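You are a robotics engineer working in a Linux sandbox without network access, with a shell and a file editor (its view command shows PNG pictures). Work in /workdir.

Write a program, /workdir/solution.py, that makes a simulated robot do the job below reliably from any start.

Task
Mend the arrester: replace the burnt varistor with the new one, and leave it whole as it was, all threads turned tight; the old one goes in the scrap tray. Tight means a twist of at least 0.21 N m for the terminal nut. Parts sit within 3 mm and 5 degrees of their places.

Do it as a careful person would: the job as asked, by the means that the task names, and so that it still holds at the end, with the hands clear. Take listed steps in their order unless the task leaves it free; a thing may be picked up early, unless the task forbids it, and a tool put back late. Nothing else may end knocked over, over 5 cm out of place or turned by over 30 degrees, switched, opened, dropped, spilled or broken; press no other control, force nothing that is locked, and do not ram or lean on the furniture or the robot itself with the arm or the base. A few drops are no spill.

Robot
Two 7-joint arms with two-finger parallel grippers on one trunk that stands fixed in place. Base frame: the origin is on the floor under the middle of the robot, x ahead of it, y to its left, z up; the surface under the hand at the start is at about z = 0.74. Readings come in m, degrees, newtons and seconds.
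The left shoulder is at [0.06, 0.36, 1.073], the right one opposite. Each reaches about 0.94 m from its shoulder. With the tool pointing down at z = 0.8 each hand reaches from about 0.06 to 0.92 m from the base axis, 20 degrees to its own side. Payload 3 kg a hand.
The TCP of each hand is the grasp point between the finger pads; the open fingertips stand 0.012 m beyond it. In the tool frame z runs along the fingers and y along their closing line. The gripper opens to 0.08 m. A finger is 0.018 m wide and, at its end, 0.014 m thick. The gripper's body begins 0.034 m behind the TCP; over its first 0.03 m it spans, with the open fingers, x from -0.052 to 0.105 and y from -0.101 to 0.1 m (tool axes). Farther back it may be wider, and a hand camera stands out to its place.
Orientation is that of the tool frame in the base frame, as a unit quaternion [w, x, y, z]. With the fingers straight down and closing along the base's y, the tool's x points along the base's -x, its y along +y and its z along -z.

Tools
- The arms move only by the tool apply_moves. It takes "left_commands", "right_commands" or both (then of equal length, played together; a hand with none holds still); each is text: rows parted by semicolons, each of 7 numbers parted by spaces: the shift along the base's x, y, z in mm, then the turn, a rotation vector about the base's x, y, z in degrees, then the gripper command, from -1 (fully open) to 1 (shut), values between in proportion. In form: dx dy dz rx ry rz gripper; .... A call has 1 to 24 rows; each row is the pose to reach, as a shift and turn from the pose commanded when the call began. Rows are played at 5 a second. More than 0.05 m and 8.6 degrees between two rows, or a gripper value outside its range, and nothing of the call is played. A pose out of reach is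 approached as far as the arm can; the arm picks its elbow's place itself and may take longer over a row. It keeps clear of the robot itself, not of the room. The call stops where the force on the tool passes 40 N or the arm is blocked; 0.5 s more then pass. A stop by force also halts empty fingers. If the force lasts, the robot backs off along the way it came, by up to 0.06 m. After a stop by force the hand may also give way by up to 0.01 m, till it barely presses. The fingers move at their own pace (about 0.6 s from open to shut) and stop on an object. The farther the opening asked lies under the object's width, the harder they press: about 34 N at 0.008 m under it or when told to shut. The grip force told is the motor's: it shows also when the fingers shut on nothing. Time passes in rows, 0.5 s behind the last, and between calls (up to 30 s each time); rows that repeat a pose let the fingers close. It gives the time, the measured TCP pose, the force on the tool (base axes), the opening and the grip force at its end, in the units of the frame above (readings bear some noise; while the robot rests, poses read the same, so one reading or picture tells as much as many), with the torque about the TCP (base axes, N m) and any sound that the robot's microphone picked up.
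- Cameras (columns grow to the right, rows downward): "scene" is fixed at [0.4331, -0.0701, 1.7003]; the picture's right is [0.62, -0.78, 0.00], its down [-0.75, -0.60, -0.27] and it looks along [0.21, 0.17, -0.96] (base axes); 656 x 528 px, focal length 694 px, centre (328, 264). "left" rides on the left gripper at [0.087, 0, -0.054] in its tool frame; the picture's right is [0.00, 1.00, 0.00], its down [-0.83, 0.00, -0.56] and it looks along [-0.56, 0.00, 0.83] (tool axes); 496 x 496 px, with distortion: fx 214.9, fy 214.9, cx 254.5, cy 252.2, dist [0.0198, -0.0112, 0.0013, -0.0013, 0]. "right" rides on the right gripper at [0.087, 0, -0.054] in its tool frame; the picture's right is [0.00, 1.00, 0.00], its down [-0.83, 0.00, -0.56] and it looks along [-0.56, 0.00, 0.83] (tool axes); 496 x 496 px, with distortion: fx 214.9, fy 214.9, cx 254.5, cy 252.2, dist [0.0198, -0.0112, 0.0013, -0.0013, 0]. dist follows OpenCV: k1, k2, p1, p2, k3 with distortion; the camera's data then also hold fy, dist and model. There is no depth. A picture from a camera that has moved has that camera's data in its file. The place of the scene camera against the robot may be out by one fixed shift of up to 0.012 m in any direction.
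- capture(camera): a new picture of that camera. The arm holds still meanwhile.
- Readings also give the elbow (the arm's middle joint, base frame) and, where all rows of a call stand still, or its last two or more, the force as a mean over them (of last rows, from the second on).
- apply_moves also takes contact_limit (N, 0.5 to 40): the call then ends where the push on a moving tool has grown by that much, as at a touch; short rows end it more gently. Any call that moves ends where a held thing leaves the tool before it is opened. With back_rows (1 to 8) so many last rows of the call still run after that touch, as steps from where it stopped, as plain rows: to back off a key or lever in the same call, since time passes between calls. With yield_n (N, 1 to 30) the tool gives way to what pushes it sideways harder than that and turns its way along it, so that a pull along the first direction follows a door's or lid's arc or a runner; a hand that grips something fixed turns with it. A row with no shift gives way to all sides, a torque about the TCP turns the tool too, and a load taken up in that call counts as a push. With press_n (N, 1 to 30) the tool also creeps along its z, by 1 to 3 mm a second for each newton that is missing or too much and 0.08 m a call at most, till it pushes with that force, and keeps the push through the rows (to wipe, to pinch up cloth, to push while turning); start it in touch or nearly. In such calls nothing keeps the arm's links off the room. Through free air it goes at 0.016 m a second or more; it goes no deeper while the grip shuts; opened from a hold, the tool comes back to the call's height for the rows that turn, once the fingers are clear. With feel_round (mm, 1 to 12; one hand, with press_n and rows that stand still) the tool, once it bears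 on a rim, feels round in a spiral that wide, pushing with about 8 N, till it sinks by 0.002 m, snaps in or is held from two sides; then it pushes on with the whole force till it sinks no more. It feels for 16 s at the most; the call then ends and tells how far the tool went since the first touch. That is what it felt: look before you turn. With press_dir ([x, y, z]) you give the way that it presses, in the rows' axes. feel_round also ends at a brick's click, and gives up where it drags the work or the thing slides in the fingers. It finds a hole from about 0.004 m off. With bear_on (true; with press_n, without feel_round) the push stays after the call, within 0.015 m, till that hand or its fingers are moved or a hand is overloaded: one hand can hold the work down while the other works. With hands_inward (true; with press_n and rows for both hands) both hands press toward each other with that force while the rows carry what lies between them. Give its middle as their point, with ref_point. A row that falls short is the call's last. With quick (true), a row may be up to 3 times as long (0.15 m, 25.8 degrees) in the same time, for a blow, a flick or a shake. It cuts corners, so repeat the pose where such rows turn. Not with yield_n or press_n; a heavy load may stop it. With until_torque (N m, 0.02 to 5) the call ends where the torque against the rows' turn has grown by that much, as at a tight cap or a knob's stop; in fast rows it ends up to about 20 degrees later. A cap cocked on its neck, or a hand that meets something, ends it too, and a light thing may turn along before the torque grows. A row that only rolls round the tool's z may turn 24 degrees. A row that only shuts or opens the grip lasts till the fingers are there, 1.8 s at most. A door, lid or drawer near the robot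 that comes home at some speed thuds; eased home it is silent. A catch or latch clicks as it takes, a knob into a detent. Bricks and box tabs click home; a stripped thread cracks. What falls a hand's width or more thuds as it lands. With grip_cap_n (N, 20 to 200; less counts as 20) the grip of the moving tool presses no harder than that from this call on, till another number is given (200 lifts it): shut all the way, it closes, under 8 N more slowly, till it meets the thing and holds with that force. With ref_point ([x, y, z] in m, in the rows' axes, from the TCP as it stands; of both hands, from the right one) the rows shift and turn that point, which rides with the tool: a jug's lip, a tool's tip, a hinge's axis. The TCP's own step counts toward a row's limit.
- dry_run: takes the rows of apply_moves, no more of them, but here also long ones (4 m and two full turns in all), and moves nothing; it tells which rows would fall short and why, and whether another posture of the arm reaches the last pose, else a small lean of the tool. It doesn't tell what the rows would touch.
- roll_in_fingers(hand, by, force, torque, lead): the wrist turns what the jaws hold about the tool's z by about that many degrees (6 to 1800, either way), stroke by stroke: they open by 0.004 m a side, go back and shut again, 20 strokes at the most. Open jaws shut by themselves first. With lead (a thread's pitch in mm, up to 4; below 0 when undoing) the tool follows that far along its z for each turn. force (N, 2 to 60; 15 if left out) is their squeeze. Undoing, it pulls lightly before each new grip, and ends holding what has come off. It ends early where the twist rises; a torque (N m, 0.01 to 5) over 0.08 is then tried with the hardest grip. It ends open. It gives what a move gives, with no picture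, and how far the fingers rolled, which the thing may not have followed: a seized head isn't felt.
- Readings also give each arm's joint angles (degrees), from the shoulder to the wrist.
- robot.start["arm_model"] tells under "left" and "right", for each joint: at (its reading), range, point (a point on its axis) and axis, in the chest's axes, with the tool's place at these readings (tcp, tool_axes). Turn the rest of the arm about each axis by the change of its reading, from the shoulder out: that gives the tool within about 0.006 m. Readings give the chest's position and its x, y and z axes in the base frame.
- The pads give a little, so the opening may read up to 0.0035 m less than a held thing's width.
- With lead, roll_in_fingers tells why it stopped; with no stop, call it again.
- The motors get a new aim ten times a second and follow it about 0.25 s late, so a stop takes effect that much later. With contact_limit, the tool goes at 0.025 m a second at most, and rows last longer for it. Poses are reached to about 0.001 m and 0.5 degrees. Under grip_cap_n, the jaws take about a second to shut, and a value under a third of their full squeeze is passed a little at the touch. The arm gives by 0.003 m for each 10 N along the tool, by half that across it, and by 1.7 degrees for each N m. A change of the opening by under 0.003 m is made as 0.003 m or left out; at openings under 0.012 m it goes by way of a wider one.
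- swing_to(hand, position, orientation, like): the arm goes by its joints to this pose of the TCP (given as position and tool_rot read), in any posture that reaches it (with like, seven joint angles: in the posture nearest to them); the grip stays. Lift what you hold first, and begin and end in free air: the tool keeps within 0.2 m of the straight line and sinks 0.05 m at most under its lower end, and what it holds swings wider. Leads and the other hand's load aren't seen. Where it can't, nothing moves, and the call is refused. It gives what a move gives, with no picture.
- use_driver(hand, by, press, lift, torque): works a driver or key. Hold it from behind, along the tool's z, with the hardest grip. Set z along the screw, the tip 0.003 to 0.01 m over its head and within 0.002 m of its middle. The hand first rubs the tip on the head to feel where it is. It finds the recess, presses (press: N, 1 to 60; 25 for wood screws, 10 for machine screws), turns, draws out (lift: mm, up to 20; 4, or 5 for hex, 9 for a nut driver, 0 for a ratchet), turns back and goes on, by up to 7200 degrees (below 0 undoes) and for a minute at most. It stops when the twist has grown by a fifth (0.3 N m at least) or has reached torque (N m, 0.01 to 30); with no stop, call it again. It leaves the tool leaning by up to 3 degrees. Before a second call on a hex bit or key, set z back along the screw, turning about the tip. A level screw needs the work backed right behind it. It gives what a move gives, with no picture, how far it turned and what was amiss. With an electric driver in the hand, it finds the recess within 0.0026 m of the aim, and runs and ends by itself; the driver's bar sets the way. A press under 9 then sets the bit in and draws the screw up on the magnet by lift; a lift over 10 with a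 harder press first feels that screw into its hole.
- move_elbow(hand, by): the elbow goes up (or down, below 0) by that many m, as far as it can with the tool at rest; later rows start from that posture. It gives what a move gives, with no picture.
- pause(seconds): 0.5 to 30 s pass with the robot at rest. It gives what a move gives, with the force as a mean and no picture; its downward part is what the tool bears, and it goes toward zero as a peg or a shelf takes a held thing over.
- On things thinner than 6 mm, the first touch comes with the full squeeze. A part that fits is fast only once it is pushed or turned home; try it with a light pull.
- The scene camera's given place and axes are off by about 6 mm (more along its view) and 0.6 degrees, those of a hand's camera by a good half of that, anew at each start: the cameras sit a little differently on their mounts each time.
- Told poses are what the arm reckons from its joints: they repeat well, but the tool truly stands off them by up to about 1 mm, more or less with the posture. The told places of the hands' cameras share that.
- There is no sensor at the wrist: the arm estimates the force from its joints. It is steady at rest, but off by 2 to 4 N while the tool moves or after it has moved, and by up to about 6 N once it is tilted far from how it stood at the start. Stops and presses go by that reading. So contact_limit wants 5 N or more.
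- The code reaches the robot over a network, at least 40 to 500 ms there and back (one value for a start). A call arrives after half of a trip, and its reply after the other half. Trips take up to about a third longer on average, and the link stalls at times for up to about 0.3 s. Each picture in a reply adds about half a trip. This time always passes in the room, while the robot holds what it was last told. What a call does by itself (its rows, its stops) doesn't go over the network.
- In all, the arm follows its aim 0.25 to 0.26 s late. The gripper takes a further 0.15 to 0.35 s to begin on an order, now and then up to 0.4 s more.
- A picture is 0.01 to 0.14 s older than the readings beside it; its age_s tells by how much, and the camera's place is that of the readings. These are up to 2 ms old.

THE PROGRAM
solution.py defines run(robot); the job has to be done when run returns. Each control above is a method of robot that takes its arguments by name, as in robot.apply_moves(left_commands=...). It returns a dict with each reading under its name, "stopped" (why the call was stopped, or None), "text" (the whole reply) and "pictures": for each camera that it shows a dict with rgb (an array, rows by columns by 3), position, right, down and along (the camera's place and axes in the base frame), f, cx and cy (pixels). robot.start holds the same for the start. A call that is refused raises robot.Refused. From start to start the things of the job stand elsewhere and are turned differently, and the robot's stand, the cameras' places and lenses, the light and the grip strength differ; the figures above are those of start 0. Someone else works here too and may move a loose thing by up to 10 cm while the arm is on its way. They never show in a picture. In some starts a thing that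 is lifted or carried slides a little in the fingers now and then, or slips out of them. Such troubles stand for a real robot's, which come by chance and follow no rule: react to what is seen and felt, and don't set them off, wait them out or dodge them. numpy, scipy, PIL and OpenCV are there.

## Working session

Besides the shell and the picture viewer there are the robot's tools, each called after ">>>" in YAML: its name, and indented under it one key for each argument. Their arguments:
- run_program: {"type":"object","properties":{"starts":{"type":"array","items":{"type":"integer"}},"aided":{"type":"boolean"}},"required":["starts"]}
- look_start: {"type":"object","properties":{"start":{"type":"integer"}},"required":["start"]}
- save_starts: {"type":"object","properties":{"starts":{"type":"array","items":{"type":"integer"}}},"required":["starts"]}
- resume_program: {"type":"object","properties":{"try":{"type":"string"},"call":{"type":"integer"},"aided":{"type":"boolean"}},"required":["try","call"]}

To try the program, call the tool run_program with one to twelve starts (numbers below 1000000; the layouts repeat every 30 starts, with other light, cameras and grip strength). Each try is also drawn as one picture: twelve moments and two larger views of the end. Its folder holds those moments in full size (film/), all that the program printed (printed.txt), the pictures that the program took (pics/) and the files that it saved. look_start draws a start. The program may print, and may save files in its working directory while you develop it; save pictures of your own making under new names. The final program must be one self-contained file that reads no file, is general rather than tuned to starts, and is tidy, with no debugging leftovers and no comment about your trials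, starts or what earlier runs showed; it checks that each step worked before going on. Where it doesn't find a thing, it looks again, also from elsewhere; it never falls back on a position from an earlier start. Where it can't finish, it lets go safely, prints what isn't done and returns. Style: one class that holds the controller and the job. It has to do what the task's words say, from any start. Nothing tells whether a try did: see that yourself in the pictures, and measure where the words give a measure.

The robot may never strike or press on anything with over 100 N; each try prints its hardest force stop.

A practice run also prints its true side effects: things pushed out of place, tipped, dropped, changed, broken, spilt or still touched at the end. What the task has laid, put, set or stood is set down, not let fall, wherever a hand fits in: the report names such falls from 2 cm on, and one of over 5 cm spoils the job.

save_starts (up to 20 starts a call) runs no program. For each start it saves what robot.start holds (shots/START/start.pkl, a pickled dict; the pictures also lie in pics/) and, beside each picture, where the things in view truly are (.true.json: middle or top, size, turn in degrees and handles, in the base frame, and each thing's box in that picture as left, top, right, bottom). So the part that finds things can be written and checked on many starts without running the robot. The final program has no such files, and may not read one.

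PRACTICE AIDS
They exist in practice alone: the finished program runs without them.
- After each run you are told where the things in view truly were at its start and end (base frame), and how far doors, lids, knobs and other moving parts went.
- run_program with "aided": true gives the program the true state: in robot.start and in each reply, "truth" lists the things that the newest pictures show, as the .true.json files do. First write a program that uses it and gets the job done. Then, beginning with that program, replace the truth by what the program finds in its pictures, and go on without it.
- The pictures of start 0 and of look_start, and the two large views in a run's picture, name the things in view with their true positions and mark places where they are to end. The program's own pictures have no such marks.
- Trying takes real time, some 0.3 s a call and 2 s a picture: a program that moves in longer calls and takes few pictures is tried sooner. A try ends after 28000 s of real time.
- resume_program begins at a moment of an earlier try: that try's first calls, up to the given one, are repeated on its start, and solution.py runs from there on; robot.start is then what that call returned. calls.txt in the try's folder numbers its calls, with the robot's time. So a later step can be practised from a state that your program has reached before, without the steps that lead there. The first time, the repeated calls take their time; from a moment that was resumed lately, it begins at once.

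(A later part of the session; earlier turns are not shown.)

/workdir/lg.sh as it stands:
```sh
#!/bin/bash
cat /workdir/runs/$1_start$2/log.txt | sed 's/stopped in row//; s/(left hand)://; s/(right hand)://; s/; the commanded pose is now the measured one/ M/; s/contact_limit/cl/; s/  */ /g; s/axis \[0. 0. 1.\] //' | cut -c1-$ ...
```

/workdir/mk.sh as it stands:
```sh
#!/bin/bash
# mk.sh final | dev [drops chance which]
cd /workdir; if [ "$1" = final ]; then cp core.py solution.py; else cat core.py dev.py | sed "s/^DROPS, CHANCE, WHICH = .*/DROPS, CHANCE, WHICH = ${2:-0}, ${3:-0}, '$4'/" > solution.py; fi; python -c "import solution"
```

View /workdir/v/a.png

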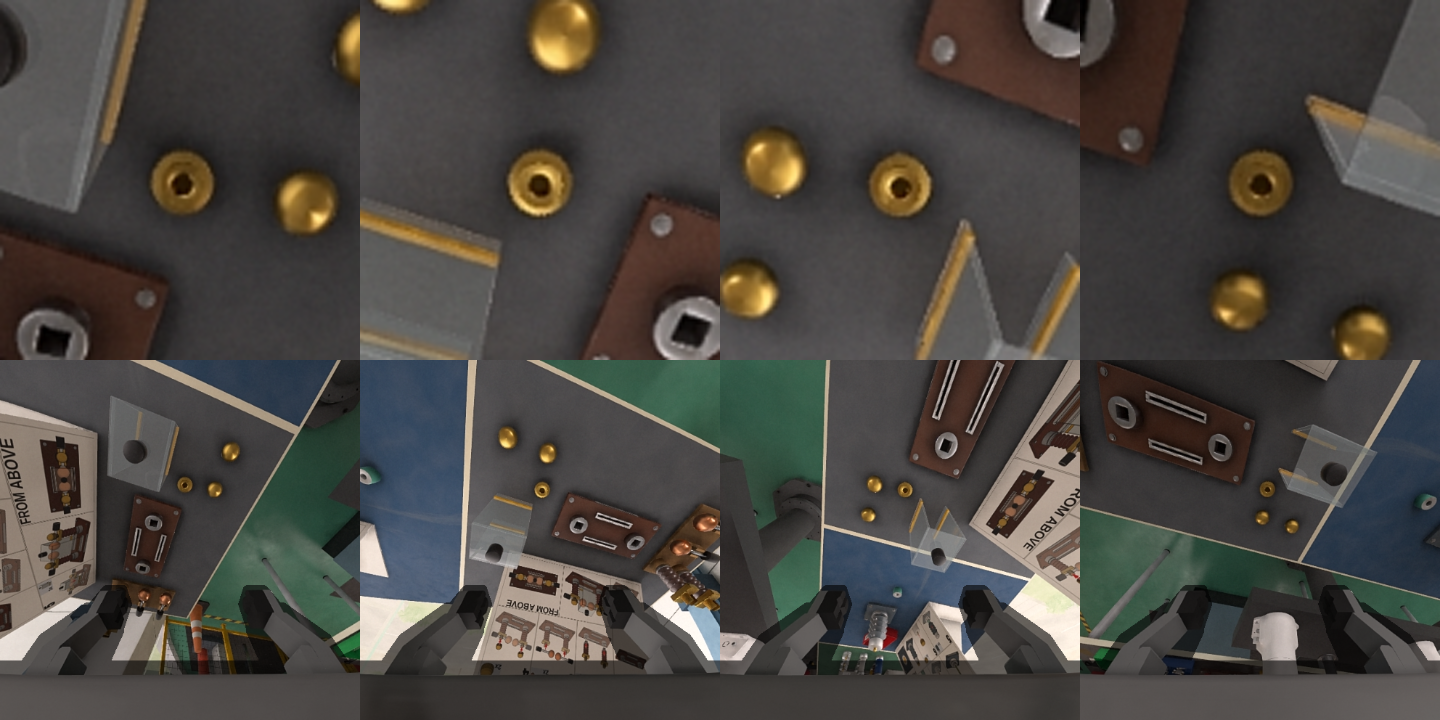

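```bash
cd /workdir && cp core.py core_v6.py && ./mk.sh dev 2 0.4 '' && awk 'length>120' core.py | wc -l
```

```text
0
```

>>> run_program:
  starts: [16,19,13,2,8,17,27,41]
  aided: true

```text
start 16: the program ran to its end; ended at 825 s after 372 calls; force stops 0; side effects: none; picture: runs/038_start16/film.png
truly, at the start (base frame, m): varistor middle [0.411, 0.021, 0.751], turned -23.0 degrees; arrester housing middle [0.45, 0.13, 0.815], turned -90.0 degrees; terminal nut middle [0.45, 0.13, 0.876], turned -90.0 degrees; scrap tray top [0.502, -0.042, 0.743], turned -94.0 degrees; blue capacitor middle [0.54, -0.27, 0.787], turned -102.0 degrees; leaflet middle [0.704, 0.262, 0.873], turned -98.0 degrees; spark guard middle [0.47, 0.565, 0.824], turned -90.0 degrees; tail resistor middle [0.455, -0.27, 0.787], turned -75.0 degrees; support insulator middle [0.54, -0.35, 0.787], turned -82.0 degrees; scrap tray middle [0.502, -0.042, 0.757], turned -94.0 degrees; dome nut middle [0.33, 0.53, 0.752], turned -90.0 degrees; connecting cup middle [0.455, -0.35, 0.757], turned -105.0 degrees; connecting cup middle [0.37, -0.27, 0.757], turned -98.0 degrees; yellow capacitor middle [0.54, -0.43, 0.787], turned -95.0 degrees
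truly, at the end (base frame, m): varistor middle [0.45, 0.13, 0.783], turned -90.0 degrees; varistor middle [0.45, 0.13, 0.805], turned -90.0 degrees; varistor middle [0.411, 0.021, 0.751], turned -23.0 degrees; varistor middle [0.293, 0.338, 0.751], turned -144.0 degrees; arrester housing middle [0.319, 0.129, 0.791], turned -40.0 degrees; terminal nut middle [0.44, 0.269, 0.749], turned -160.0 degrees; burnt varistor middle [0.45, 0.13, 0.827], turned -90.0 degrees; scrap tray top [0.502, -0.042, 0.743], turned -94.0 degrees; spark guard middle [0.47, 0.565, 0.824], turned -90.0 degrees; yellow capacitor middle [0.54, -0.43, 0.787], turned -95.0 degrees; connecting cup middle [0.37, -0.43, 0.757], turned -90.0 degrees; connecting cup middle [0.455, -0.43, 0.757], turned -80.0 degrees; support insulator middle [0.54, -0.35, 0.787], turned -82.0 degrees; dome nut middle [0.33, 0.53, 0.752], turned -90.0 degrees; connecting cup middle [0.37, -0.35, 0.757], turned -70.0 degrees; connecting cup middle [0.455, -0.35, 0.757], turned -105.0 degrees
Giving up: the varistor does not get to the table. Not done: scrap the burnt varistor, fit the new varistor, close the arrester, tighten the nut.

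start 19: the program ran to its end; ended at 270 s after 173 calls; force stops 0; side effects: arr burnt was dropped, not set down; picture: runs/038_start19/film.png
truly, at the start (base frame, m): varistor middle [0.625, 0.23, 0.751], turned 62.0 degrees; arrester housing middle [0.6, 0.08, 0.815], turned -90.0 degrees; terminal nut middle [0.6, 0.08, 0.876], turned -90.0 degrees; scrap tray top [0.638, -0.08, 0.743], turned -107.0 degrees; spark guard middle [0.62, 0.515, 0.824], turned -90.0 degrees; scrap tray middle [0.638, -0.08, 0.757], turned -107.0 degrees; leaflet middle [0.846, -0.01, 0.873], turned -91.0 degrees; blue capacitor middle [0.69, -0.32, 0.787], turned -102.0 degrees; tail resistor middle [0.605, -0.32, 0.787], turned -75.0 degrees; dome nut middle [0.48, 0.48, 0.752], turned -90.0 degrees; connecting cup middle [0.52, -0.32, 0.757], turned -98.0 degrees; support insulator middle [0.69, -0.4, 0.787], turned -82.0 degrees
truly, at the end (base frame, m): varistor middle [0.6, 0.08, 0.783], turned -90.0 degrees; varistor middle [0.6, 0.08, 0.805], turned -90.0 degrees; varistor middle [0.625, 0.23, 0.751], turned 62.0 degrees; varistor middle [0.48, 0.15, 0.751], turned -120.0 degrees; arrester housing middle [0.508, -0.018, 0.791], turned -51.0 degrees; terminal nut middle [0.55, 0.21, 0.749], turned -110.0 degrees; burnt varistor middle [0.559, -0.005, 0.751], turned 121.0 degrees; scrap tray top [0.645, -0.082, 0.743], turned -107.0 degrees; scrap tray middle [0.645, -0.082, 0.757], turned -107.0 degrees; leaflet middle [0.846, -0.01, 0.873], turned -91.0 degrees; tail resistor middle [0.605, -0.32, 0.787], turned -75.0 degrees; blue capacitor middle [0.69, -0.32, 0.787], turned -102.0 degrees; connecting cup middle [0.52, -0.32, 0.757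], turned -98.0 degrees; connecting cup middle [0.605, -0.4, 0.757], turned -105.0 degrees; support insulator middle [0.69, -0.4, 0.787], turned -82.0 degrees; connecting cup middle [0.52, -0.4, 0.757], turned -70.0 degrees
Giving up: the burnt varistor does not get to the tray. Not done: scrap the burnt varistor, fit the new varistor, close the arrester, tighten the nut.
While withdrawing: the left hand did not get where it was sent.

start 13: the program ran to its end; ended at 662 s after 363 calls; force stops 0; side effects: none; picture: runs/038_start13/film.png
truly, at the start (base frame, m): varistor middle [0.749, 0.141, 0.751], turned -54.0 degrees; arrester housing middle [0.7, 0.03, 0.815], turned -90.0 degrees; terminal nut middle [0.7, 0.03, 0.876], turned -90.0 degrees; scrap tray top [0.724, -0.189, 0.743], turned -57.0 degrees; spark guard middle [0.72, 0.465, 0.824], turned -90.0 degrees; dome nut middle [0.58, 0.43, 0.752], turned -90.0 degrees; dome nut middle [0.58, 0.505, 0.752], turned -90.0 degrees; tail resistor middle [0.705, -0.37, 0.787], turned -75.0 degrees; connecting cup middle [0.62, -0.37, 0.757], turned -98.0 degrees; connecting cup middle [0.62, -0.45, 0.757], turned -70.0 degrees
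truly, at the end (base frame, m): arrester housing middle [0.7, 0.03, 0.815], turned -90.0 degrees; terminal nut middle [0.7, 0.03, 0.876], turned 96.0 degrees; burnt varistor middle [0.725, -0.19, 0.754], turned 9.0 degrees; scrap tray top [0.724, -0.189, 0.743], turned -57.0 degrees; dome nut middle [0.58, 0.43, 0.752], turned -90.0 degrees; connecting cup middle [0.62, -0.45, 0.757], turned -70.0 degrees; connecting cup middle [0.62, -0.53, 0.757], turned -90.0 degrees; connecting cup middle [0.62, -0.37, 0.757], turned -98.0 degrees
The arrester is mended.

start 2: the program ran to its end; ended at 454 s after 262 calls; force stops 0; side effects: none; picture: runs/038_start2/film.png
truly, at the start (base frame, m): varistor middle [0.697, 0.149, 0.751], turned 82.0 degrees; arrester housing middle [0.65, -0.07, 0.815], turned -90.0 degrees; terminal nut middle [0.65, -0.07, 0.876], turned -90.0 degrees; scrap tray top [0.547, -0.223, 0.743], turned -97.0 degrees; scrap tray middle [0.547, -0.223, 0.757], turned -97.0 degrees; spark guard middle [0.67, 0.365, 0.824], turned -90.0 degrees; dome nut middle [0.53, 0.33, 0.752], turned -90.0 degrees; tail resistor middle [0.655, -0.47, 0.787], turned -75.0 degrees; blue capacitor middle [0.74, -0.47, 0.787], turned -102.0 degrees; connecting cup middle [0.57, -0.47, 0.757], turned -98.0 degrees; dome nut middle [0.53, 0.405, 0.752], turned -90.0 degrees; leaflet middle [0.896, -0.076, 0.873], turned -82.0 degrees; support insulator middle [0.74, -0.55, 0.787], turned -82.0 degrees; connecting cup middle [0.57, -0.55, 0.757], turned -70.0 degrees; connecting cup middle [0.655, -0.55, 0.757], turned -105.0 degrees
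truly, at the end (base frame, m): arrester housing middle [0.651, -0.07, 0.815], turned -91.0 degrees; terminal nut middle [0.65, -0.07, 0.876], turned 85.0 degrees; burnt varistor middle [0.547, -0.223, 0.754], turned 180.0 degrees; scrap tray top [0.547, -0.223, 0.743], turned -97.0 degrees; spark guard middle [0.67, 0.365, 0.824], turned -90.0 degrees; connecting cup middle [0.57, -0.47, 0.757], turned -98.0 degrees; connecting cup middle [0.57, -0.55, 0.757], turned -70.0 degrees; tail resistor middle [0.655, -0.47, 0.787], turned -75.0 degrees; connecting cup middle [0.57, -0.63, 0.757], turned -90.0 degrees
The arrester is mended.

start 8: the program ran to its end; ended at 566 s after 346 calls; force stops 0; side effects: none; picture: runs/038_start8/film.png
truly, at the start (base frame, m): varistor middle [0.541, 0.219, 0.751], turned 78.0 degrees; arrester housing middle [0.65, 0.13, 0.815], turned -90.0 degrees; terminal nut middle [0.65, 0.13, 0.876], turned -90.0 degrees; scrap tray top [0.673, -0.061, 0.743], turned -104.0 degrees; scrap tray middle [0.673, -0.061, 0.757], turned -104.0 degrees; tail resistor middle [0.655, -0.27, 0.787], turned -75.0 degrees; connecting cup middle [0.57, -0.27, 0.757], turned -98.0 degrees; blue capacitor middle [0.74, -0.27, 0.787], turned -102.0 degrees
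truly, at the end (base frame, m): arrester housing middle [0.65, 0.13, 0.815], turned -90.0 degrees; terminal nut middle [0.65, 0.13, 0.876], turned 100.0 degrees; burnt varistor middle [0.684, -0.06, 0.758], turned -35.0 degrees; scrap tray top [0.676, -0.062, 0.743], turned -105.0 degrees; connecting cup middle [0.57, -0.43, 0.757], turned -90.0 degrees; spark guard middle [0.67, 0.565, 0.824], turned -90.0 degrees; connecting cup middle [0.57, -0.35, 0.757], turned -70.0 degrees; connecting cup middle [0.57, -0.27, 0.757], turned -98.0 degrees; connecting cup middle [0.655, -0.43, 0.757], turned -80.0 degrees
The arrester is mended.

start 17: the program ran to its end; ended at 638 s after 348 calls; force stops 0; side effects: none; picture: runs/038_start17/film.png
truly, at the start (base frame, m): varistor middle [0.561, 0.141, 0.751], turned 104.0 degrees; arrester housing middle [0.55, 0.03, 0.815], turned -90.0 degrees; terminal nut middle [0.55, 0.03, 0.876], turned -90.0 degrees; scrap tray top [0.562, -0.127, 0.743], turned -115.0 degrees; leaflet middle [0.82, -0.07, 0.873], turned -110.0 degrees; spark guard middle [0.57, 0.465, 0.824], turned -90.0 degrees; blue capacitor middle [0.64, -0.37, 0.787], turned -102.0 degrees; tail resistor middle [0.555, -0.37, 0.787], turned -75.0 degrees; scrap tray middle [0.562, -0.127, 0.757], turned -115.0 degrees; dome nut middle [0.43, 0.43, 0.752], turned -90.0 degrees; support insulator middle [0.64, -0.45, 0.787], turned -82.0 degrees; dome nut middle [0.43, 0.505, 0.752], turned -90.0 degrees; connecting cup middle [0.47, -0.37, 0.757], turned -98.0 degrees
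truly, at the end (base frame, m): arrester housing middle [0.549, 0.029, 0.815], turned 172.0 degrees; terminal nut middle [0.55, 0.03, 0.876], turned 97.0 degrees; burnt varistor middle [0.564, -0.127, 0.754], turned -140.0 degrees; scrap tray top [0.562, -0.127, 0.743], turned -115.0 degrees; spark guard middle [0.57, 0.465, 0.824], turned -90.0 degrees; dome nut middle [0.43, 0.43, 0.752], turned -90.0 degrees; dome nut middle [0.43, 0.505, 0.752], turned -90.0 degrees; connecting cup middle [0.47, -0.45, 0.757], turned -70.0 degrees; tail resistor middle [0.555, -0.37, 0.787], turned -75.0 degrees; connecting cup middle [0.47, -0.37, 0.757], turned -98.0 degrees; connecting cup middle [0.47, -0.53, 0.757], turned -90.0 degrees; connecting cup middle [0.555, -0.45, 0.757], turned -105.0 degrees; connecting cup middle [0.555, -0.53, 0.757], turned -80.0 degrees; support insulator middle [0.64, -0.45, 0.787], turned -82.0 degrees; blue capacitor middle [0.64, -0.37, 0.787], turned -102.0 degrees; yellow capacitor middle [0.64, -0.53, 0.787], turned -95.0 degrees
The arrester is mended.

start 27: the program ran to its end; ended at 335 s after 180 calls; force stops 0; side effects: arr housing is still touched; picture: runs/038_start27/film.png
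truly, at the start (base frame, m): varistor middle [0.64, 0.219, 0.751], turned -147.0 degrees; arrester housing middle [0.55, 0.13, 0.815], turned -90.0 degrees; terminal nut middle [0.55, 0.13, 0.876], turned -90.0 degrees; scrap tray top [0.474, -0.033, 0.743], turned -84.0 degrees; spark guard middle [0.57, 0.565, 0.824], turned -90.0 degrees; dome nut middle [0.43, 0.53, 0.752], turned -90.0 degrees; dome nut middle [0.43, 0.605, 0.752], turned -90.0 degrees; tail resistor middle [0.555, -0.27, 0.787], turned -75.0 degrees; blue capacitor middle [0.64, -0.27, 0.787], turned -102.0 degrees; leaflet middle [0.801, 0.045, 0.873], turned -90.0 degrees; scrap tray middle [0.474, -0.033, 0.757], turned -84.0 degrees
truly, at the end (base frame, m): varistor middle [0.55, 0.13, 0.783], turned -90.0 degrees; varistor middle [0.55, 0.13, 0.805], turned -90.0 degrees; varistor middle [0.64, 0.219, 0.751], turned -147.0 degrees; varistor middle [0.55, 0.13, 0.849], turned -90.0 degrees; arrester housing middle [0.435, 0.097, 1.119], turned -123.0 degrees; terminal nut middle [0.51, 0.26, 0.749], turned -140.0 degrees; burnt varistor middle [0.55, 0.13, 0.827], turned -90.0 degrees; scrap tray top [0.474, -0.033, 0.743], turned -84.0 degrees; connecting cup middle [0.47, -0.43, 0.757], turned -90.0 degrees; connecting cup middle [0.47, -0.35, 0.757], turned -70.0 degrees; connecting cup middle [0.555, -0.43, 0.757], turned -80.0 degrees; scrap tray middle [0.474, -0.033, 0.757], turned -84.0 degrees; connecting cup middle [0.555, -0.35, 0.757], turned -105.0 degrees; tail resistor middle [0.555, -0.27, 0.787], turned -75.0 degrees; yellow capacitor middle [0.64, -0.43, 0.787], turned -95.0 degrees; connecting cup middle [0.47, -0.27, 0.757], turned -98.0 degrees
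Giving up: it found no way there; nothing moved. Not done: open the arrester, scrap the burnt varistor, fit the new varistor, close the arrester, tighten the nut.
While letting go: it found no way there; nothing moved.
While withdrawing: it found no way there; nothing moved.

start 41: the program ran to its end; ended at 776 s after 550 calls; force stops 0; side effects: none; picture: runs/038_start41/film.png
truly, at the start (base frame, m): varistor middle [0.608, 0.145, 0.751], turned 50.0 degrees; arrester housing middle [0.65, 0.03, 0.815], turned -90.0 degrees; terminal nut middle [0.65, 0.03, 0.876], turned -90.0 degrees; scrap tray top [0.599, -0.157, 0.743], turned -121.0 degrees; scrap tray middle [0.599, -0.157, 0.757], turned -121.0 degrees; tail resistor middle [0.655, -0.37, 0.787], turned -75.0 degrees; blue capacitor middle [0.74, -0.37, 0.787], turned -102.0 degrees; spark guard middle [0.67, 0.465, 0.824], turned -90.0 degrees; dome nut middle [0.53, 0.43, 0.752], turned -90.0 degrees; connecting cup middle [0.57, -0.37, 0.757], turned -98.0 degrees; support insulator middle [0.74, -0.45, 0.787], turned -82.0 degrees; connecting cup middle [0.655, -0.45, 0.757], turned -105.0 degrees; dome nut middle [0.53, 0.505, 0.752], turned -90.0 degrees; leaflet middle [0.899, 0.065, 0.873], turned -82.0 degrees; connecting cup middle [0.57, -0.45, 0.757], turned -70.0 degrees
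truly, at the end (base frame, m): varistor middle [0.65, 0.03, 0.783], turned -90.0 degrees; varistor middle [0.65, 0.03, 0.805], turned -90.0 degrees; varistor middle [0.65, 0.03, 0.827], turned 50.0 degrees; varistor middle [0.565, 0.016, 0.751], turned 120.0 degrees; arrester housing middle [0.52, -0.01, 0.791], turned 40.0 degrees; terminal nut middle [0.691, 0.16, 0.749], turned 151.0 degrees; burnt varistor middle [0.6, -0.159, 0.754], turned -60.0 degrees; scrap tray top [0.599, -0.157, 0.743], turned -121.0 degrees; dome nut middle [0.53, 0.43, 0.752], turned -90.0 degrees; dome nut middle [0.53, 0.505, 0.752], turned -90.0 degrees; spark guard middle [0.67, 0.465, 0.824], turned -90.0 degrees; connecting cup middle [0.57, -0.45, 0.757], turned -70.0 degrees; connecting cup middle [0.57, -0.37, 0.757], turned -98.0 degrees; connecting cup middle [0.57, -0.53, 0.757], turned -90.0 degrees; tail resistor middle [0.655, -0.37, 0.787], turned -75.0 degrees; connecting cup middle [0.655, -0.45, 0.757], turned -105.0 degrees
Giving up: the varistor does not get to the arrester. Not done: close the arrester, tighten the nut.
```

```bash
cd /workdir && grep -H '^joints' runs/038_start*/log.txt | cut -c6-; grep -c SWING runs/038_start*/log.txt; ./lg.sh 038 27 190 | tail -22; echo ======; ./lg.sh 038 16 190 | sed -n 18,50p; ./lg.sh 038 16 190 | tail -8
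```

```text
038_start13/log.txt:joints [ -42.  -46.  -56.   73.  -52.   24. -179.] [ 77.  59.  57. 148.  55.  77.  98.]
038_start16/log.txt:joints [ -14.  -66.  -74.   71.  -50.    4. -186.] [ 96.  35.  35. 166.  25.  92.  96.]
038_start17/log.txt:joints [ -51.  -44.  -10.   85.  -55.   13. -168.] [ 39.  52.  79. 146.  21.  75.  99.]
038_start19/log.txt:joints [ -26.  -38.  -13.    6.  -63.   13. -166.] [ 34.  82.  78. 146.   3. 129.  96.]
038_start2/log.txt:joints [ -36.  -39.   -9.   62.  -49.   31. -166.] [ 40.  72.  54. 146.  12.  73.  98.]
038_start27/log.txt:joints [ -14.  -39.  -17.   85.  -20.   12. -186.] [ 32.  27.  38. 155.   4.  72.  95.]
038_start41/log.txt:joints [-139.  -53.  -11.   70.  -69.   20. -163.] [ 37.  65. 137. 146.  52.  92. 109.]
038_start8/log.txt:joints [ -89.  -49.  -18.   58.  -53.   21. -168.] [ 29.  70. 107. 146.  47.  89. 101.]
runs/038_start13/log.txt:0
runs/038_start16/log.txt:5
runs/038_start17/log.txt:0
runs/038_start19/log.txt:1
runs/038_start2/log.txt:0
runs/038_start27/log.txt:3
runs/038_start41/log.txt:11
runs/038_start8/log.txt:1
[110 187s] grip left [406. 142. 774. -60. -35. 0.] w 47 then 53 room 34.0
[116 212s] grasp left housing [406.4 142.6 773.5 -59.6 -34.9 0.2] gap 0.0657 N 0.1
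Trying again: the fingers did not get hold of the housing.
 SWING 221.3 None [-14.4, -37.3, -0.3, 146.3, -0.3, 71.0, -14.4] [0.4001, 0.4505, 1.1201]
[125 228s] sighting#18 housing [0.44 0.1 ] 0.96 err [ 2.8 -3.6 -23. ] tilt 90 yaw -150
[136 241s] examine#22 left housing [436.9 100.4 772.2] [('89/121', 0.49, 46), ('90/-61', 0.31, -160)] err [-0.1 0.4 -0.8] tilt 90 yaw -150
[136 241s] == carry housing astray -> table
[137 241s] grip left [415. 137. 773. -59. -35. 0.] w 47 then 54 room 31.0
[144 269s] grasp left housing [415.1 137. 773.1 -59.3 -35. -0. ] gap 0.0662 N 0.1
Trying again: the fingers did not get hold of the housing.
 SWING 278.6 None [-14.8, -37.5, -0.1, 146.4, 0.0, 71.1, -14.9] [0.3994, 0.45, 1.1204]
[153 286s] sighting#25 housing [0.44 0.09] 0.96 err [ -0.6 1.5 -22. ] tilt 90 yaw -123
[164 298s] examine#29 left housing [444.5 90.4 772.2] [('89/147', 0.52, 84), ('84/-42', 0.26, -226)] err [0.5 0.4 0.2] tilt 90 yaw -123
[164 298s] == carry housing astray -> table
[165 298s] grip left [409. 114. 773. -33. -35. 0.] w 47 then 54 room 42.0
[171 328s] grasp left housing [408.9 113.6 772.7 -33. -35.1 0. ] gap 0.0461 N 35.9
[173 329s] rest at [410. 390. 834. -93. 54. 0.] room 73.0
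Giving up: it found no way there; nothing moved. Not done: open the arrester, scrap the burnt varistor, fit the new varistor, close the arrester, tighten the nut.
[176 332s] rest at [620. 380. 834. -33. 54. 0.] room 55.0
While letting go: it found no way there; nothing moved.
While withdrawing: it found no way there; nothing moved.
joints [ -14. -39. -17. 85. -20. 12. -186.] [ 32. 27. 38. 155. 4. 72. 95.]
======
[82 145s] rest at [320. 130. 834. -36. 0. 0.] room 59.0
[86 153s] play {'cl': 7} [320. 130. 834.1 -35.6 0.1 -0.4] F [-1.4, -0.6, -2.2] gap 0.0468 12 touch; line
[89 156s] measure#9 housing True [319.3 129.2 791.6] 0/50 score 0.78 err [0.3 0.2 0.6] tilt 0 yaw -40
[92 159s] == carry varistor arrester -> table
[96 166s] grasp left varistor [450.2 129.8 854. -35.6 0. 0. ] gap 0.0296 N 32.8
[97 168s] rest at [520. 290. 756. 14. 0. 0.] room 35.0
[101 173s] DROP varistor [493. 229. 890. -36. 40. 0.]
[102 174s] SOUND ['heard: thud']
Trying again: the varistor slipped out of the fingers.
[113 187s] sighting#13 varistor [0.3 0.34] 0.97 err [ 3.6 0.6 -1. ] tilt 180 yaw -144
[116 199s] GLIDE [ 296.6 338.6 1048. 246.3 0. 0. ] miss [ 9.5 -72.9 6.4 -22.9 0.3 -0. ] [63.9, 22.7, 5.6, 90.1, -2.4, 67.2, -153.5]
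[116 199s] examine#13 right varistor [296.6 338.6 751. ] [] err [3.6 0.6 0. ] tilt 180 yaw -144
Trying again: the right hand did not get where it was sent.
[124 213s] sighting#16 varistor [0.3 0.34] 0.98 err [ 2.6 1.6 -1. ] tilt 180 yaw -144
[127 225s] GLIDE [ 295.6 339.6 1048. 246.4 0. 0. ] miss [ 9.2 -67. 6.6 -21. -0. 0.1] [65.0, 24.0, 4.7, 87.9, -2.2, 68.3, -155.3]
[127 225s] examine#16 right varistor [295.6 339.6 751. ] [] err [2.6 1.6 0. ] tilt 180 yaw -144
Trying again: the right hand did not get where it was sent.
[135 239s] sighting#19 varistor [0.3 0.34] 0.96 err [ 2.8 0.6 -1. ] tilt 180 yaw -144
[138 251s] GLIDE [ 295.8 338.6 1048. 246.3 0. 0. ] miss [ 7.5 -57.2 4.8 -17.7 -0.2 -0.1] [66.0, 25.6, 4.0, 85.8, -1.7, 68.8, -158.5]
[138 251s] examine#19 right varistor [295.8 338.6 751. ] [] err [2.8 0.6 0. ] tilt 180 yaw -144
Trying again: the right hand did not get where it was sent.
[146 266s] sighting#22 varistor [0.3 0.34] 0.97 err [ 2.7 1.5 -1. ] tilt 180 yaw -144
[149 278s] GLIDE [ 295.7 339.5 1048. 246.4 0. 0. ] miss [ 6.1 -45.9 3.7 -14.3 -0.1 -0.1] [66.4, 27.8, 4.2, 82.5, -2.0, 69.8, -161.3]
[149 278s] examine#22 right varistor [295.7 339.5 751. ] [] err [2.7 1.5 0. ] tilt 180 yaw -144
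Trying again: the right hand did not get where it was sent.
[157 293s] sighting#25 varistor [0.3 0.34] 0.94 err [ 3.1 1.1 -1. ] tilt 180 yaw -144
[160 306s] GLIDE [ 296.1 339.1 1048. 246.3 0. 0. ] miss [ 5. -32.6 2.6 -10.3 0.1 0.1] [67.1, 30.2, 4.1, 78.9, -2.2, 70.8, -164.8]
[160 306s] examine#25 right varistor [296.1 339.1 751. ] [] err [3.1 1.1 0. ] tilt 180 yaw -144
Trying again: the right hand did not get where it was sent.
[168 321s] sighting#28 varistor [0.3 0.34] 0.95 err [ 4.7 0.2 -1. ] tilt 180 yaw -144
[172 336s] GLIDE [ 297.7 338.2 1043. 246.2 0. 0. ] miss [ 0.7 -9.3 1.2 -2.9 -0.2 -0.4] [67.9, 35.4, 4.2, 71.4, -2.1, 73.4, -171.5]
[172 336s] examine#28 right varistor [297.7 338.2 751. ] [] err [4.7 0.2 0. ] tilt 180 yaw -144
Trying again: the right hand did not get where it was sent.
Trying again: the right hand did not get where it was sent.
 SWING 796.2 None [-14.0, -37.4, -0.7, 146.4, -0.4, 71.1, -14.3] [0.3995, -0.4498, 1.12]
[367 805s] sighting#79 varistor [0.29 0.34] 0.97 err [ 2.3 2.1 -1. ] tilt 180 yaw -144
[370 818s] GLIDE [ 295.3 340.1 1048. 246.4 0. 0. ] miss [ 5.5 -35.9 2.8 -11.1 0. -0.3] [50.6, 32.2, 26.1, 79.1, -14.0, 71.9, -157.7]
[370 818s] examine#79 right varistor [295.3 340.1 751. ] [] err [2.3 2.1 0. ] tilt 180 yaw -144
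Trying again: the right hand did not get where it was sent.
Giving up: the varistor does not get to the table. Not done: scrap the burnt varistor, fit the new varistor, close the arrester, tighten the nut.
joints [ -14. -66. -74. 71. -50. 4. -186.] [ 96. 35. 35. 166. 25. 92. 96.]
```

```bash
cd /workdir && ./lg.sh 038 19 190 | sed -n 20,48p; ./lg.sh 038 19 190 | tail -6; echo ======; ./lg.sh 038 41 190 | grep -n DROP; ./lg.sh 038 41 190 | awk '/DROP/{c++} c>=1' | grep -v "play {'cl'" | tail -110 | head -50
```

```text
[91 158s] == carry varistor arrester -> table
[95 165s] grasp left varistor [600.1 79.8 854. 7.5 0. 0. ] gap 0.0297 N 43.5
[96 166s] rest at [480. 150. 756. -23. 0. 0.] room 26.0
[100 174s] play {'cl': 7} [480.4 149.9 755.9 -22.5 0. 0. ] F [-0.1, -0.4, 1.0] gap 0.0297 13 touch; line
[103 176s] measure#11 varistor True [480.6 150.2 751. ] 0/0 score 0.93 err [0.6 0.2 0. ] tilt 0 yaw -120
[103 176s] == carry burnt varistor arrester -> tray
[108 186s] grasp left burnt varistor [600.1 79.9 843.5 -22.4 0.1 -0. ] gap 0.029 N 43.8
[109 187s] rest at [ 641. -81. 771. -212. 0. 0.] room 8.0
[113 194s] DROP burnt varistor [562. -54. 905. -22. -49. 0.]
[114 196s] SOUND ['heard: thud']
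Trying again: the burnt varistor slipped out of the fingers.
 SWING 206.4 None [-14.3, -37.4, -0.3, 146.3, -0.2, 71.1, -14.6] [0.4004, 0.449, 1.1204]
[126 213s] sighting#14 burnt varistor [ 0.6 -0.08] 0.41 err [-16.1 12.3 -4. ] tilt 180 yaw -168
[137 225s] examine#18 left burnt varistor [613.3 -88.4 753.5] [('2/-0', 0.79, 175), ('86/138', 0.42, -16)] err [ 0.3 -0.4 -0.5] tilt 180 yaw -168
[137 225s] == carry burnt varistor astray -> tray
[137 225s] grip left [ 613. -88. 770. -194. 0. 0.] w 30 then 0 room 4.0
[141 234s] grasp left burnt varistor [ 613.3 -88.3 770.5 -194.1 -0. -0.1] gap 0.029 N 43.7
[142 235s] rest at [ 646. -84. 771. -214. 0. 0.] room 8.0
[146 242s] DROP burnt varistor [ 563. -64. 875. -194. -44. 0.]
Trying again: the burnt varistor slipped out of the fingers.
[152 252s] GLIDE [ 562.4 -63.2 936.7 -194. 0. 0. ] miss [ 0. -0.7 3.8 0.1 -38.8 -0.2] [33.3, 80.0, 19.9, 7.2, -2.5, 128.7, -151.8]
Trying again: the left hand did not get where it was sent.
[153 253s] GLIDE [ 562.4 -63.9 940.5 -193.9 0. 0. ] miss [ 1.2 -0.1 0.2 0. -38.2 -0.2] [33.5, 80.3, 19.8, 6.5, -2.7, 128.6, -152.0]
Trying again: the left hand did not get where it was sent.
[154 254s] GLIDE [ 563.6 -64. 940.7 -193.9 0. 0. ] miss [ 0.9 -0.6 0.2 0. -38.2 -0.2] [33.3, 79.8, 19.8, 7.4, -2.7, 128.2, -152.0]
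Trying again: the left hand did not get where it was sent.
[155 255s] GLIDE [ 564.5 -64.6 940.9 -193.9 0. 0. ] miss [ 0.8 -0.3 0. -0.1 -37.8 -0. ] [33.5, 80.2, 19.7, 6.6, -2.8, 128.2, -152.1]
Trying again: the left hand did not get where it was sent.
[156 256s] GLIDE [ 565.3 -64.9 940.9 -194.1 0. 0. ] miss [ 0.4 -0.2 -0.1 0. -37.1 -0. ] [33.5, 80.8, 23.6, 5.5, -6.8, 128.2, -152.0]
[172 269s] GLIDE [ 577.6 -73.5 942.7 -193.8 0. 0. ] miss [ 0.8 -0.8 0.5 -0.1 -32.2 -1. ] [32.4, 82.1, 73.9, 5.7, -58.8, 125.7, -150.9]
Trying again: the left hand did not get where it was sent.
Giving up: the burnt varistor does not get to the tray. Not done: scrap the burnt varistor, fit the new varistor, close the arrester, tighten the nut.
[173 270s] GLIDE [ 578.4 -74.3 943.2 -193.9 0. 0. ] miss [ 0.9 -0.2 -0.2 0.1 -32. -0.9] [32.0, 82.2, 78.2, 6.3, -62.9, 125.7, -150.5]
While withdrawing: the left hand did not get where it was sent.
joints [ -26. -38. -13. 6. -63. 13. -166.] [ 34. 82. 78. 146. 3. 129. 96.]
======
43:[149 244s] DROP varistor [573. 101. 840. -54. -44. 0.]
[149 244s] DROP varistor [573. 101. 840. -54. -44. 0.]
Trying again: the varistor slipped out of the fingers.
 SWING 256.7 None [-14.8, -37.4, 0.0, 146.4, 0.1, 71.0, -15.0] [0.3997, 0.45, 1.1202]
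[162 263s] sighting#21 varistor [0.56 0.01] 0.86 err [-2.6 -2.1 -1. ] tilt 0 yaw 120
[174 275s] examine#25 left varistor [564.9 16.3 751. ] [('1/-126', 0.89, 147), ('104/155', 0.49, 11)] err [-0.1 0.3 -0. ] tilt 0 yaw 120
[174 275s] == carry varistor table -> arrester
[175 275s] grip left [ 565. 16. 759. -140. -20. 0.] w 30 then -20 room -6.0
[181 282s] measure#26 varistor True [565.1 16.4 751. ] 0/0 score 0.74 err [0.1 0.4 0. ] tilt 0 yaw 120
Trying again: the fingers met something over the varistor.
[195 302s] sighting#29 varistor [0.56 0.01] 0.86 err [-2.3 -2.1 -1. ] tilt 0 yaw 120
 SWING 307.1 None [-14.8, -37.5, 0.0, 146.5, 0.1, 70.8, -14.8] [0.4002, 0.4497, 1.1202]
[209 322s] examine#33 left varistor [564.7 16.2 750.7] [('1/-101', 0.89, 146), ('103/154', 0.48, 9)] err [-0.3 0.2 -0.3] tilt 0 yaw 120
[209 322s] == carry varistor table -> arrester
[210 322s] grip left [ 565. 16. 759. -140. -20. 0.] w 30 then -20 room -6.0
[216 329s] measure#34 varistor True [565.1 16.3 751. ] 0/0 score 0.7 err [0.1 0.3 0. ] tilt 0 yaw 120
Trying again: the fingers met something over the varistor.
[231 349s] tray#37 True [0.592, -0.162] [0.599, -0.157, 0.757]
[231 349s] sighting#37 varistor [0.56 0.01] 0.86 err [-2.7 -3.2 -1. ] tilt 0 yaw 120
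 SWING 354.3 None [-14.3, -37.4, -0.4, 146.5, -0.3, 70.9, -14.6] [0.4, 0.4501, 1.1196]
[244 368s] examine#41 left varistor [564.7 16.2 750.6] [('1/-58', 0.89, 148), ('77/127', 0.47, 6)] err [-0.3 0.2 -0.4] tilt 0 yaw 120
[244 368s] == carry varistor table -> arrester
[245 368s] grip left [ 565. 16. 759. -140. -20. 0.] w 30 then -20 room -6.0
[251 375s] measure#42 varistor True [565.7 16.8 751. ] 0/0 score 0.68 err [0.7 0.8 0. ] tilt 0 yaw 120
Trying again: the fingers met something over the varistor.
[266 396s] sighting#45 varistor [0.56 0.01] 0.87 err [-2.5 -2.4 -1. ] tilt 0 yaw 120
 SWING 402.1 None [-14.5, -37.4, -0.2, 146.4, -0.1, 70.8, -14.5] [0.4001, 0.4498, 1.12]
[279 416s] examine#49 left varistor [564.7 16.2 750.9] [('0/-52', 0.87, 140), ('77/126', 0.5, 15)] err [-0.3 0.2 -0.1] tilt 0 yaw 120
[279 416s] == carry varistor table -> arrester
[280 416s] grip left [ 565. 16. 759. -140. -20. 0.] w 30 then -20 room -6.0
[286 424s] measure#50 varistor True [565.3 16.4 751. ] 0/0 score 0.76 err [0.3 0.4 0. ] tilt 0 yaw 120
Trying again: the fingers met something over the varistor.
[301 444s] sighting#53 varistor [0.56 0.01] 0.85 err [-3.3 -4.1 -1. ] tilt 0 yaw 120
 SWING 449.2 None [-14.5, -37.3, -0.4, 146.4, -0.1, 70.8, -14.8] [0.4007, 0.4507, 1.12]
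[314 462s] examine#57 left varistor [564.9 16.5 751. ] [('1/-70', 0.85, 134), ('78/146', 0.48, 6)] err [-0.1 0.5 0. ] tilt 0 yaw 120
[314 462s] == carry varistor table -> arrester
[315 462s] grip left [ 565. 16. 759. -140. -20. 0.] w 30 then -20 room -6.0
[321 468s] measure#58 varistor True [565.4 16.7 751. ] 0/0 score 0.7 err [0.4 0.7 0. ] tilt 0 yaw 120
Trying again: the fingers met something over the varistor.
[337 490s] tray#61 True [0.592, -0.162] [0.599, -0.157, 0.757]
[337 490s] sighting#61 varistor [0.56 0.01] 0.86 err [-2.7 -2.5 -1. ] tilt 0 yaw 120
 SWING 494.9 None [-14.4, -37.4, -0.4, 146.4, -0.1, 70.9, -15.0] [0.4003, 0.45, 1.1202]
[350 509s] examine#65 left varistor [564.7 16.1 750.5] [('0/96', 0.87, 140), ('86/148', 0.52, 17)] err [-0.3 0.1 -0.5] tilt 0 yaw 120
[350 509s] == carry varistor table -> arrester
[351 509s] grip left [ 565. 16. 759. -120. -35. 0.] w 30 then -35 room -9.0
[358 517s] measure#66 varistor True [565.3 16.7 751. ] 0/0 score 0.7 err [0.3 0.7 0. ] tilt 0 yaw 120
Trying again: the fingers met something over the varistor.
[371 536s] tray#69 True [0.592, -0.163] [0.599, -0.157, 0.757]
[371 536s] sighting#69 varistor [0.56 0.01] 0.82 err [-3. -3.1 -1. ] tilt 0 yaw 120
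 SWING 540.7 None [-14.7, -37.3, -0.1, 146.2, -0.1, 71.1, -14.7] [0.4002, 0.4503, 1.1204]
[384 554s] examine#73 left varistor [565.2 16.6 751. ] [('0/-29', 0.82, 124), ('75/126', 0.51, 19)] err [ 0.2 0.6 -0. ] tilt 0 yaw 120
```

```bash
cd /workdir && ./lg.sh 038 27 250 | sed -n 12,26p; sed -n '110,118p;171,180p' runs/038_start27/calls.txt; ./lg.sh 038 41 190 | tail -8; grep -h "Trying\|DROP\|SWING\|SLID" runs/038_start{13,2,8,17}/log.txt | cut -c1-120
```

```text
[67 121s] rest at [510. 260. 754. -60. 0. 0.] room 37.0
[71 132s] play {'cl': 7} [509.8 260.2 754.5 -60.3 -0.1 -0.1] F [1.4, 0.2, 3.5] gap 0.0309 12 touch; line
[74 134s] measure#8 nut True [510.1 260.7 749. ] 0/0 score 0.79 err [0.1 0.7 0. ] tilt 0 yaw -140
[74 134s] == carry housing arrester -> table
[80 146s] grasp left housing [550.1 129.7 858. -60.2 -0. 0. ] gap 0.0466 N 36.0
[81 148s] rest at [420. 110. 834. 10. 0. 0.] room 47.0
[85 155s] DROP housing [424. 111. 860. -60. -48. 0.]
Trying again: the housing slipped out of the fingers.
 SWING 166.2 None [-14.4, -37.4, -0.4, 146.4, -0.4, 71.0, -14.6] [0.3996, 0.4505, 1.12]
[98 175s] sighting#11 housing [0.43 0.1 ] 0.95 err [ 2.8 -3. -23. ] tilt 90 yaw -151
[109 187s] examine#15 left housing [427.6 105.6 772.3] [('88/120', 0.48, 32), ('90/-61', 0.3, -179)] err [ 0.6 0.6 -0.7] tilt 90 yaw -151
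[109 187s] == carry housing astray -> table
[110 187s] grip left [406. 142. 774. -60. -35. 0.] w 47 then 53 room 34.0
[116 212s] grasp left housing [406.4 142.6 773.5 -59.6 -34.9 0.2] gap 0.0657 N 0.1
Trying again: the fingers did not get hold of the housing.
110 197.6 s dry_run
111 198.8 s apply_moves
112 203.9 s apply_moves
113 205.8 s apply_moves
114 208.6 s apply_moves
115 210.3 s apply_moves
116 211.8 s apply_moves
117 212.9 s apply_moves
118 215.8 s apply_moves
171 328.2 s apply_moves
172 329.3 s apply_moves
173 329.6 s dry_run
174 332.4 s apply_moves
175 333.0 s dry_run
176 333.9 s apply_moves
177 334.9 s apply_moves
[523 733s] play {'cl': 7} [ 564.6 16.3 852.4 -199.8 -20.1 0.4] F [0.9, 1.0, 0.6] gap 0.049 8 touch; line
[524 734s] play {'cl': 7} [ 565.1 15.6 852. -199.8 -20. 0.2] F [0.6, 1.0, -0.1] gap 0.049 3 touch; line
Trying again: the fingers met something over the varistor.
 SWING 747.9 None [-14.7, -37.3, -0.1, 146.3, 0.0, 71.0, -15.0] [0.4005, 0.4499, 1.1204]
[535 754s] sighting#108 varistor [0.56 0.01] 0.85 err [-3. -2.5 -1. ] tilt 0 yaw 120
[548 768s] examine#112 left varistor [564.8 16.2 750.8] [('0/-147', 0.86, 136), ('75/127', 0.52, 22)] err [-0.2 0.2 -0.2] tilt 0 yaw 120
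Giving up: the varistor does not get to the arrester. Not done: close the arrester, tighten the nut.
joints [-139. -53. -11. 70. -69. 20. -163.] [ 37. 65. 137. 146. 52. 92. 109.]
Trying again: the varistor slipped out of the fingers.
[216 391s] DROP varistor [612. 113. 860. -38.  44.   0.]
Trying again: the varistor slipped out of the fingers.
[338 630s]   SLID nut [ 2.4 -0.1  4.7] -> [-0.7 -0.   4.3] tilt 0 at [ 701.   30.  880. -151.    0.    0.]
[113 200s] DROP burnt varistor [ 733.   52.  855. -126.   44.    0.]
Trying again: the burnt varistor slipped out of the fingers.
Trying again: the fingers met something over the burnt varistor.
  SWING 272.8 None [-14.7, -37.6, -0.2, 146.6, 0.1, 70.8, -14.7] [0.3997, 0.4497, 1.1198]
[85 163s] DROP housing [445. -46. 850. -59.  36.   0.]
Trying again: the housing slipped out of the fingers.
[118 224s] DROP housing [ 379. -141.  840.  -59.   42.    0.]
Trying again: the housing slipped out of the fingers.
```

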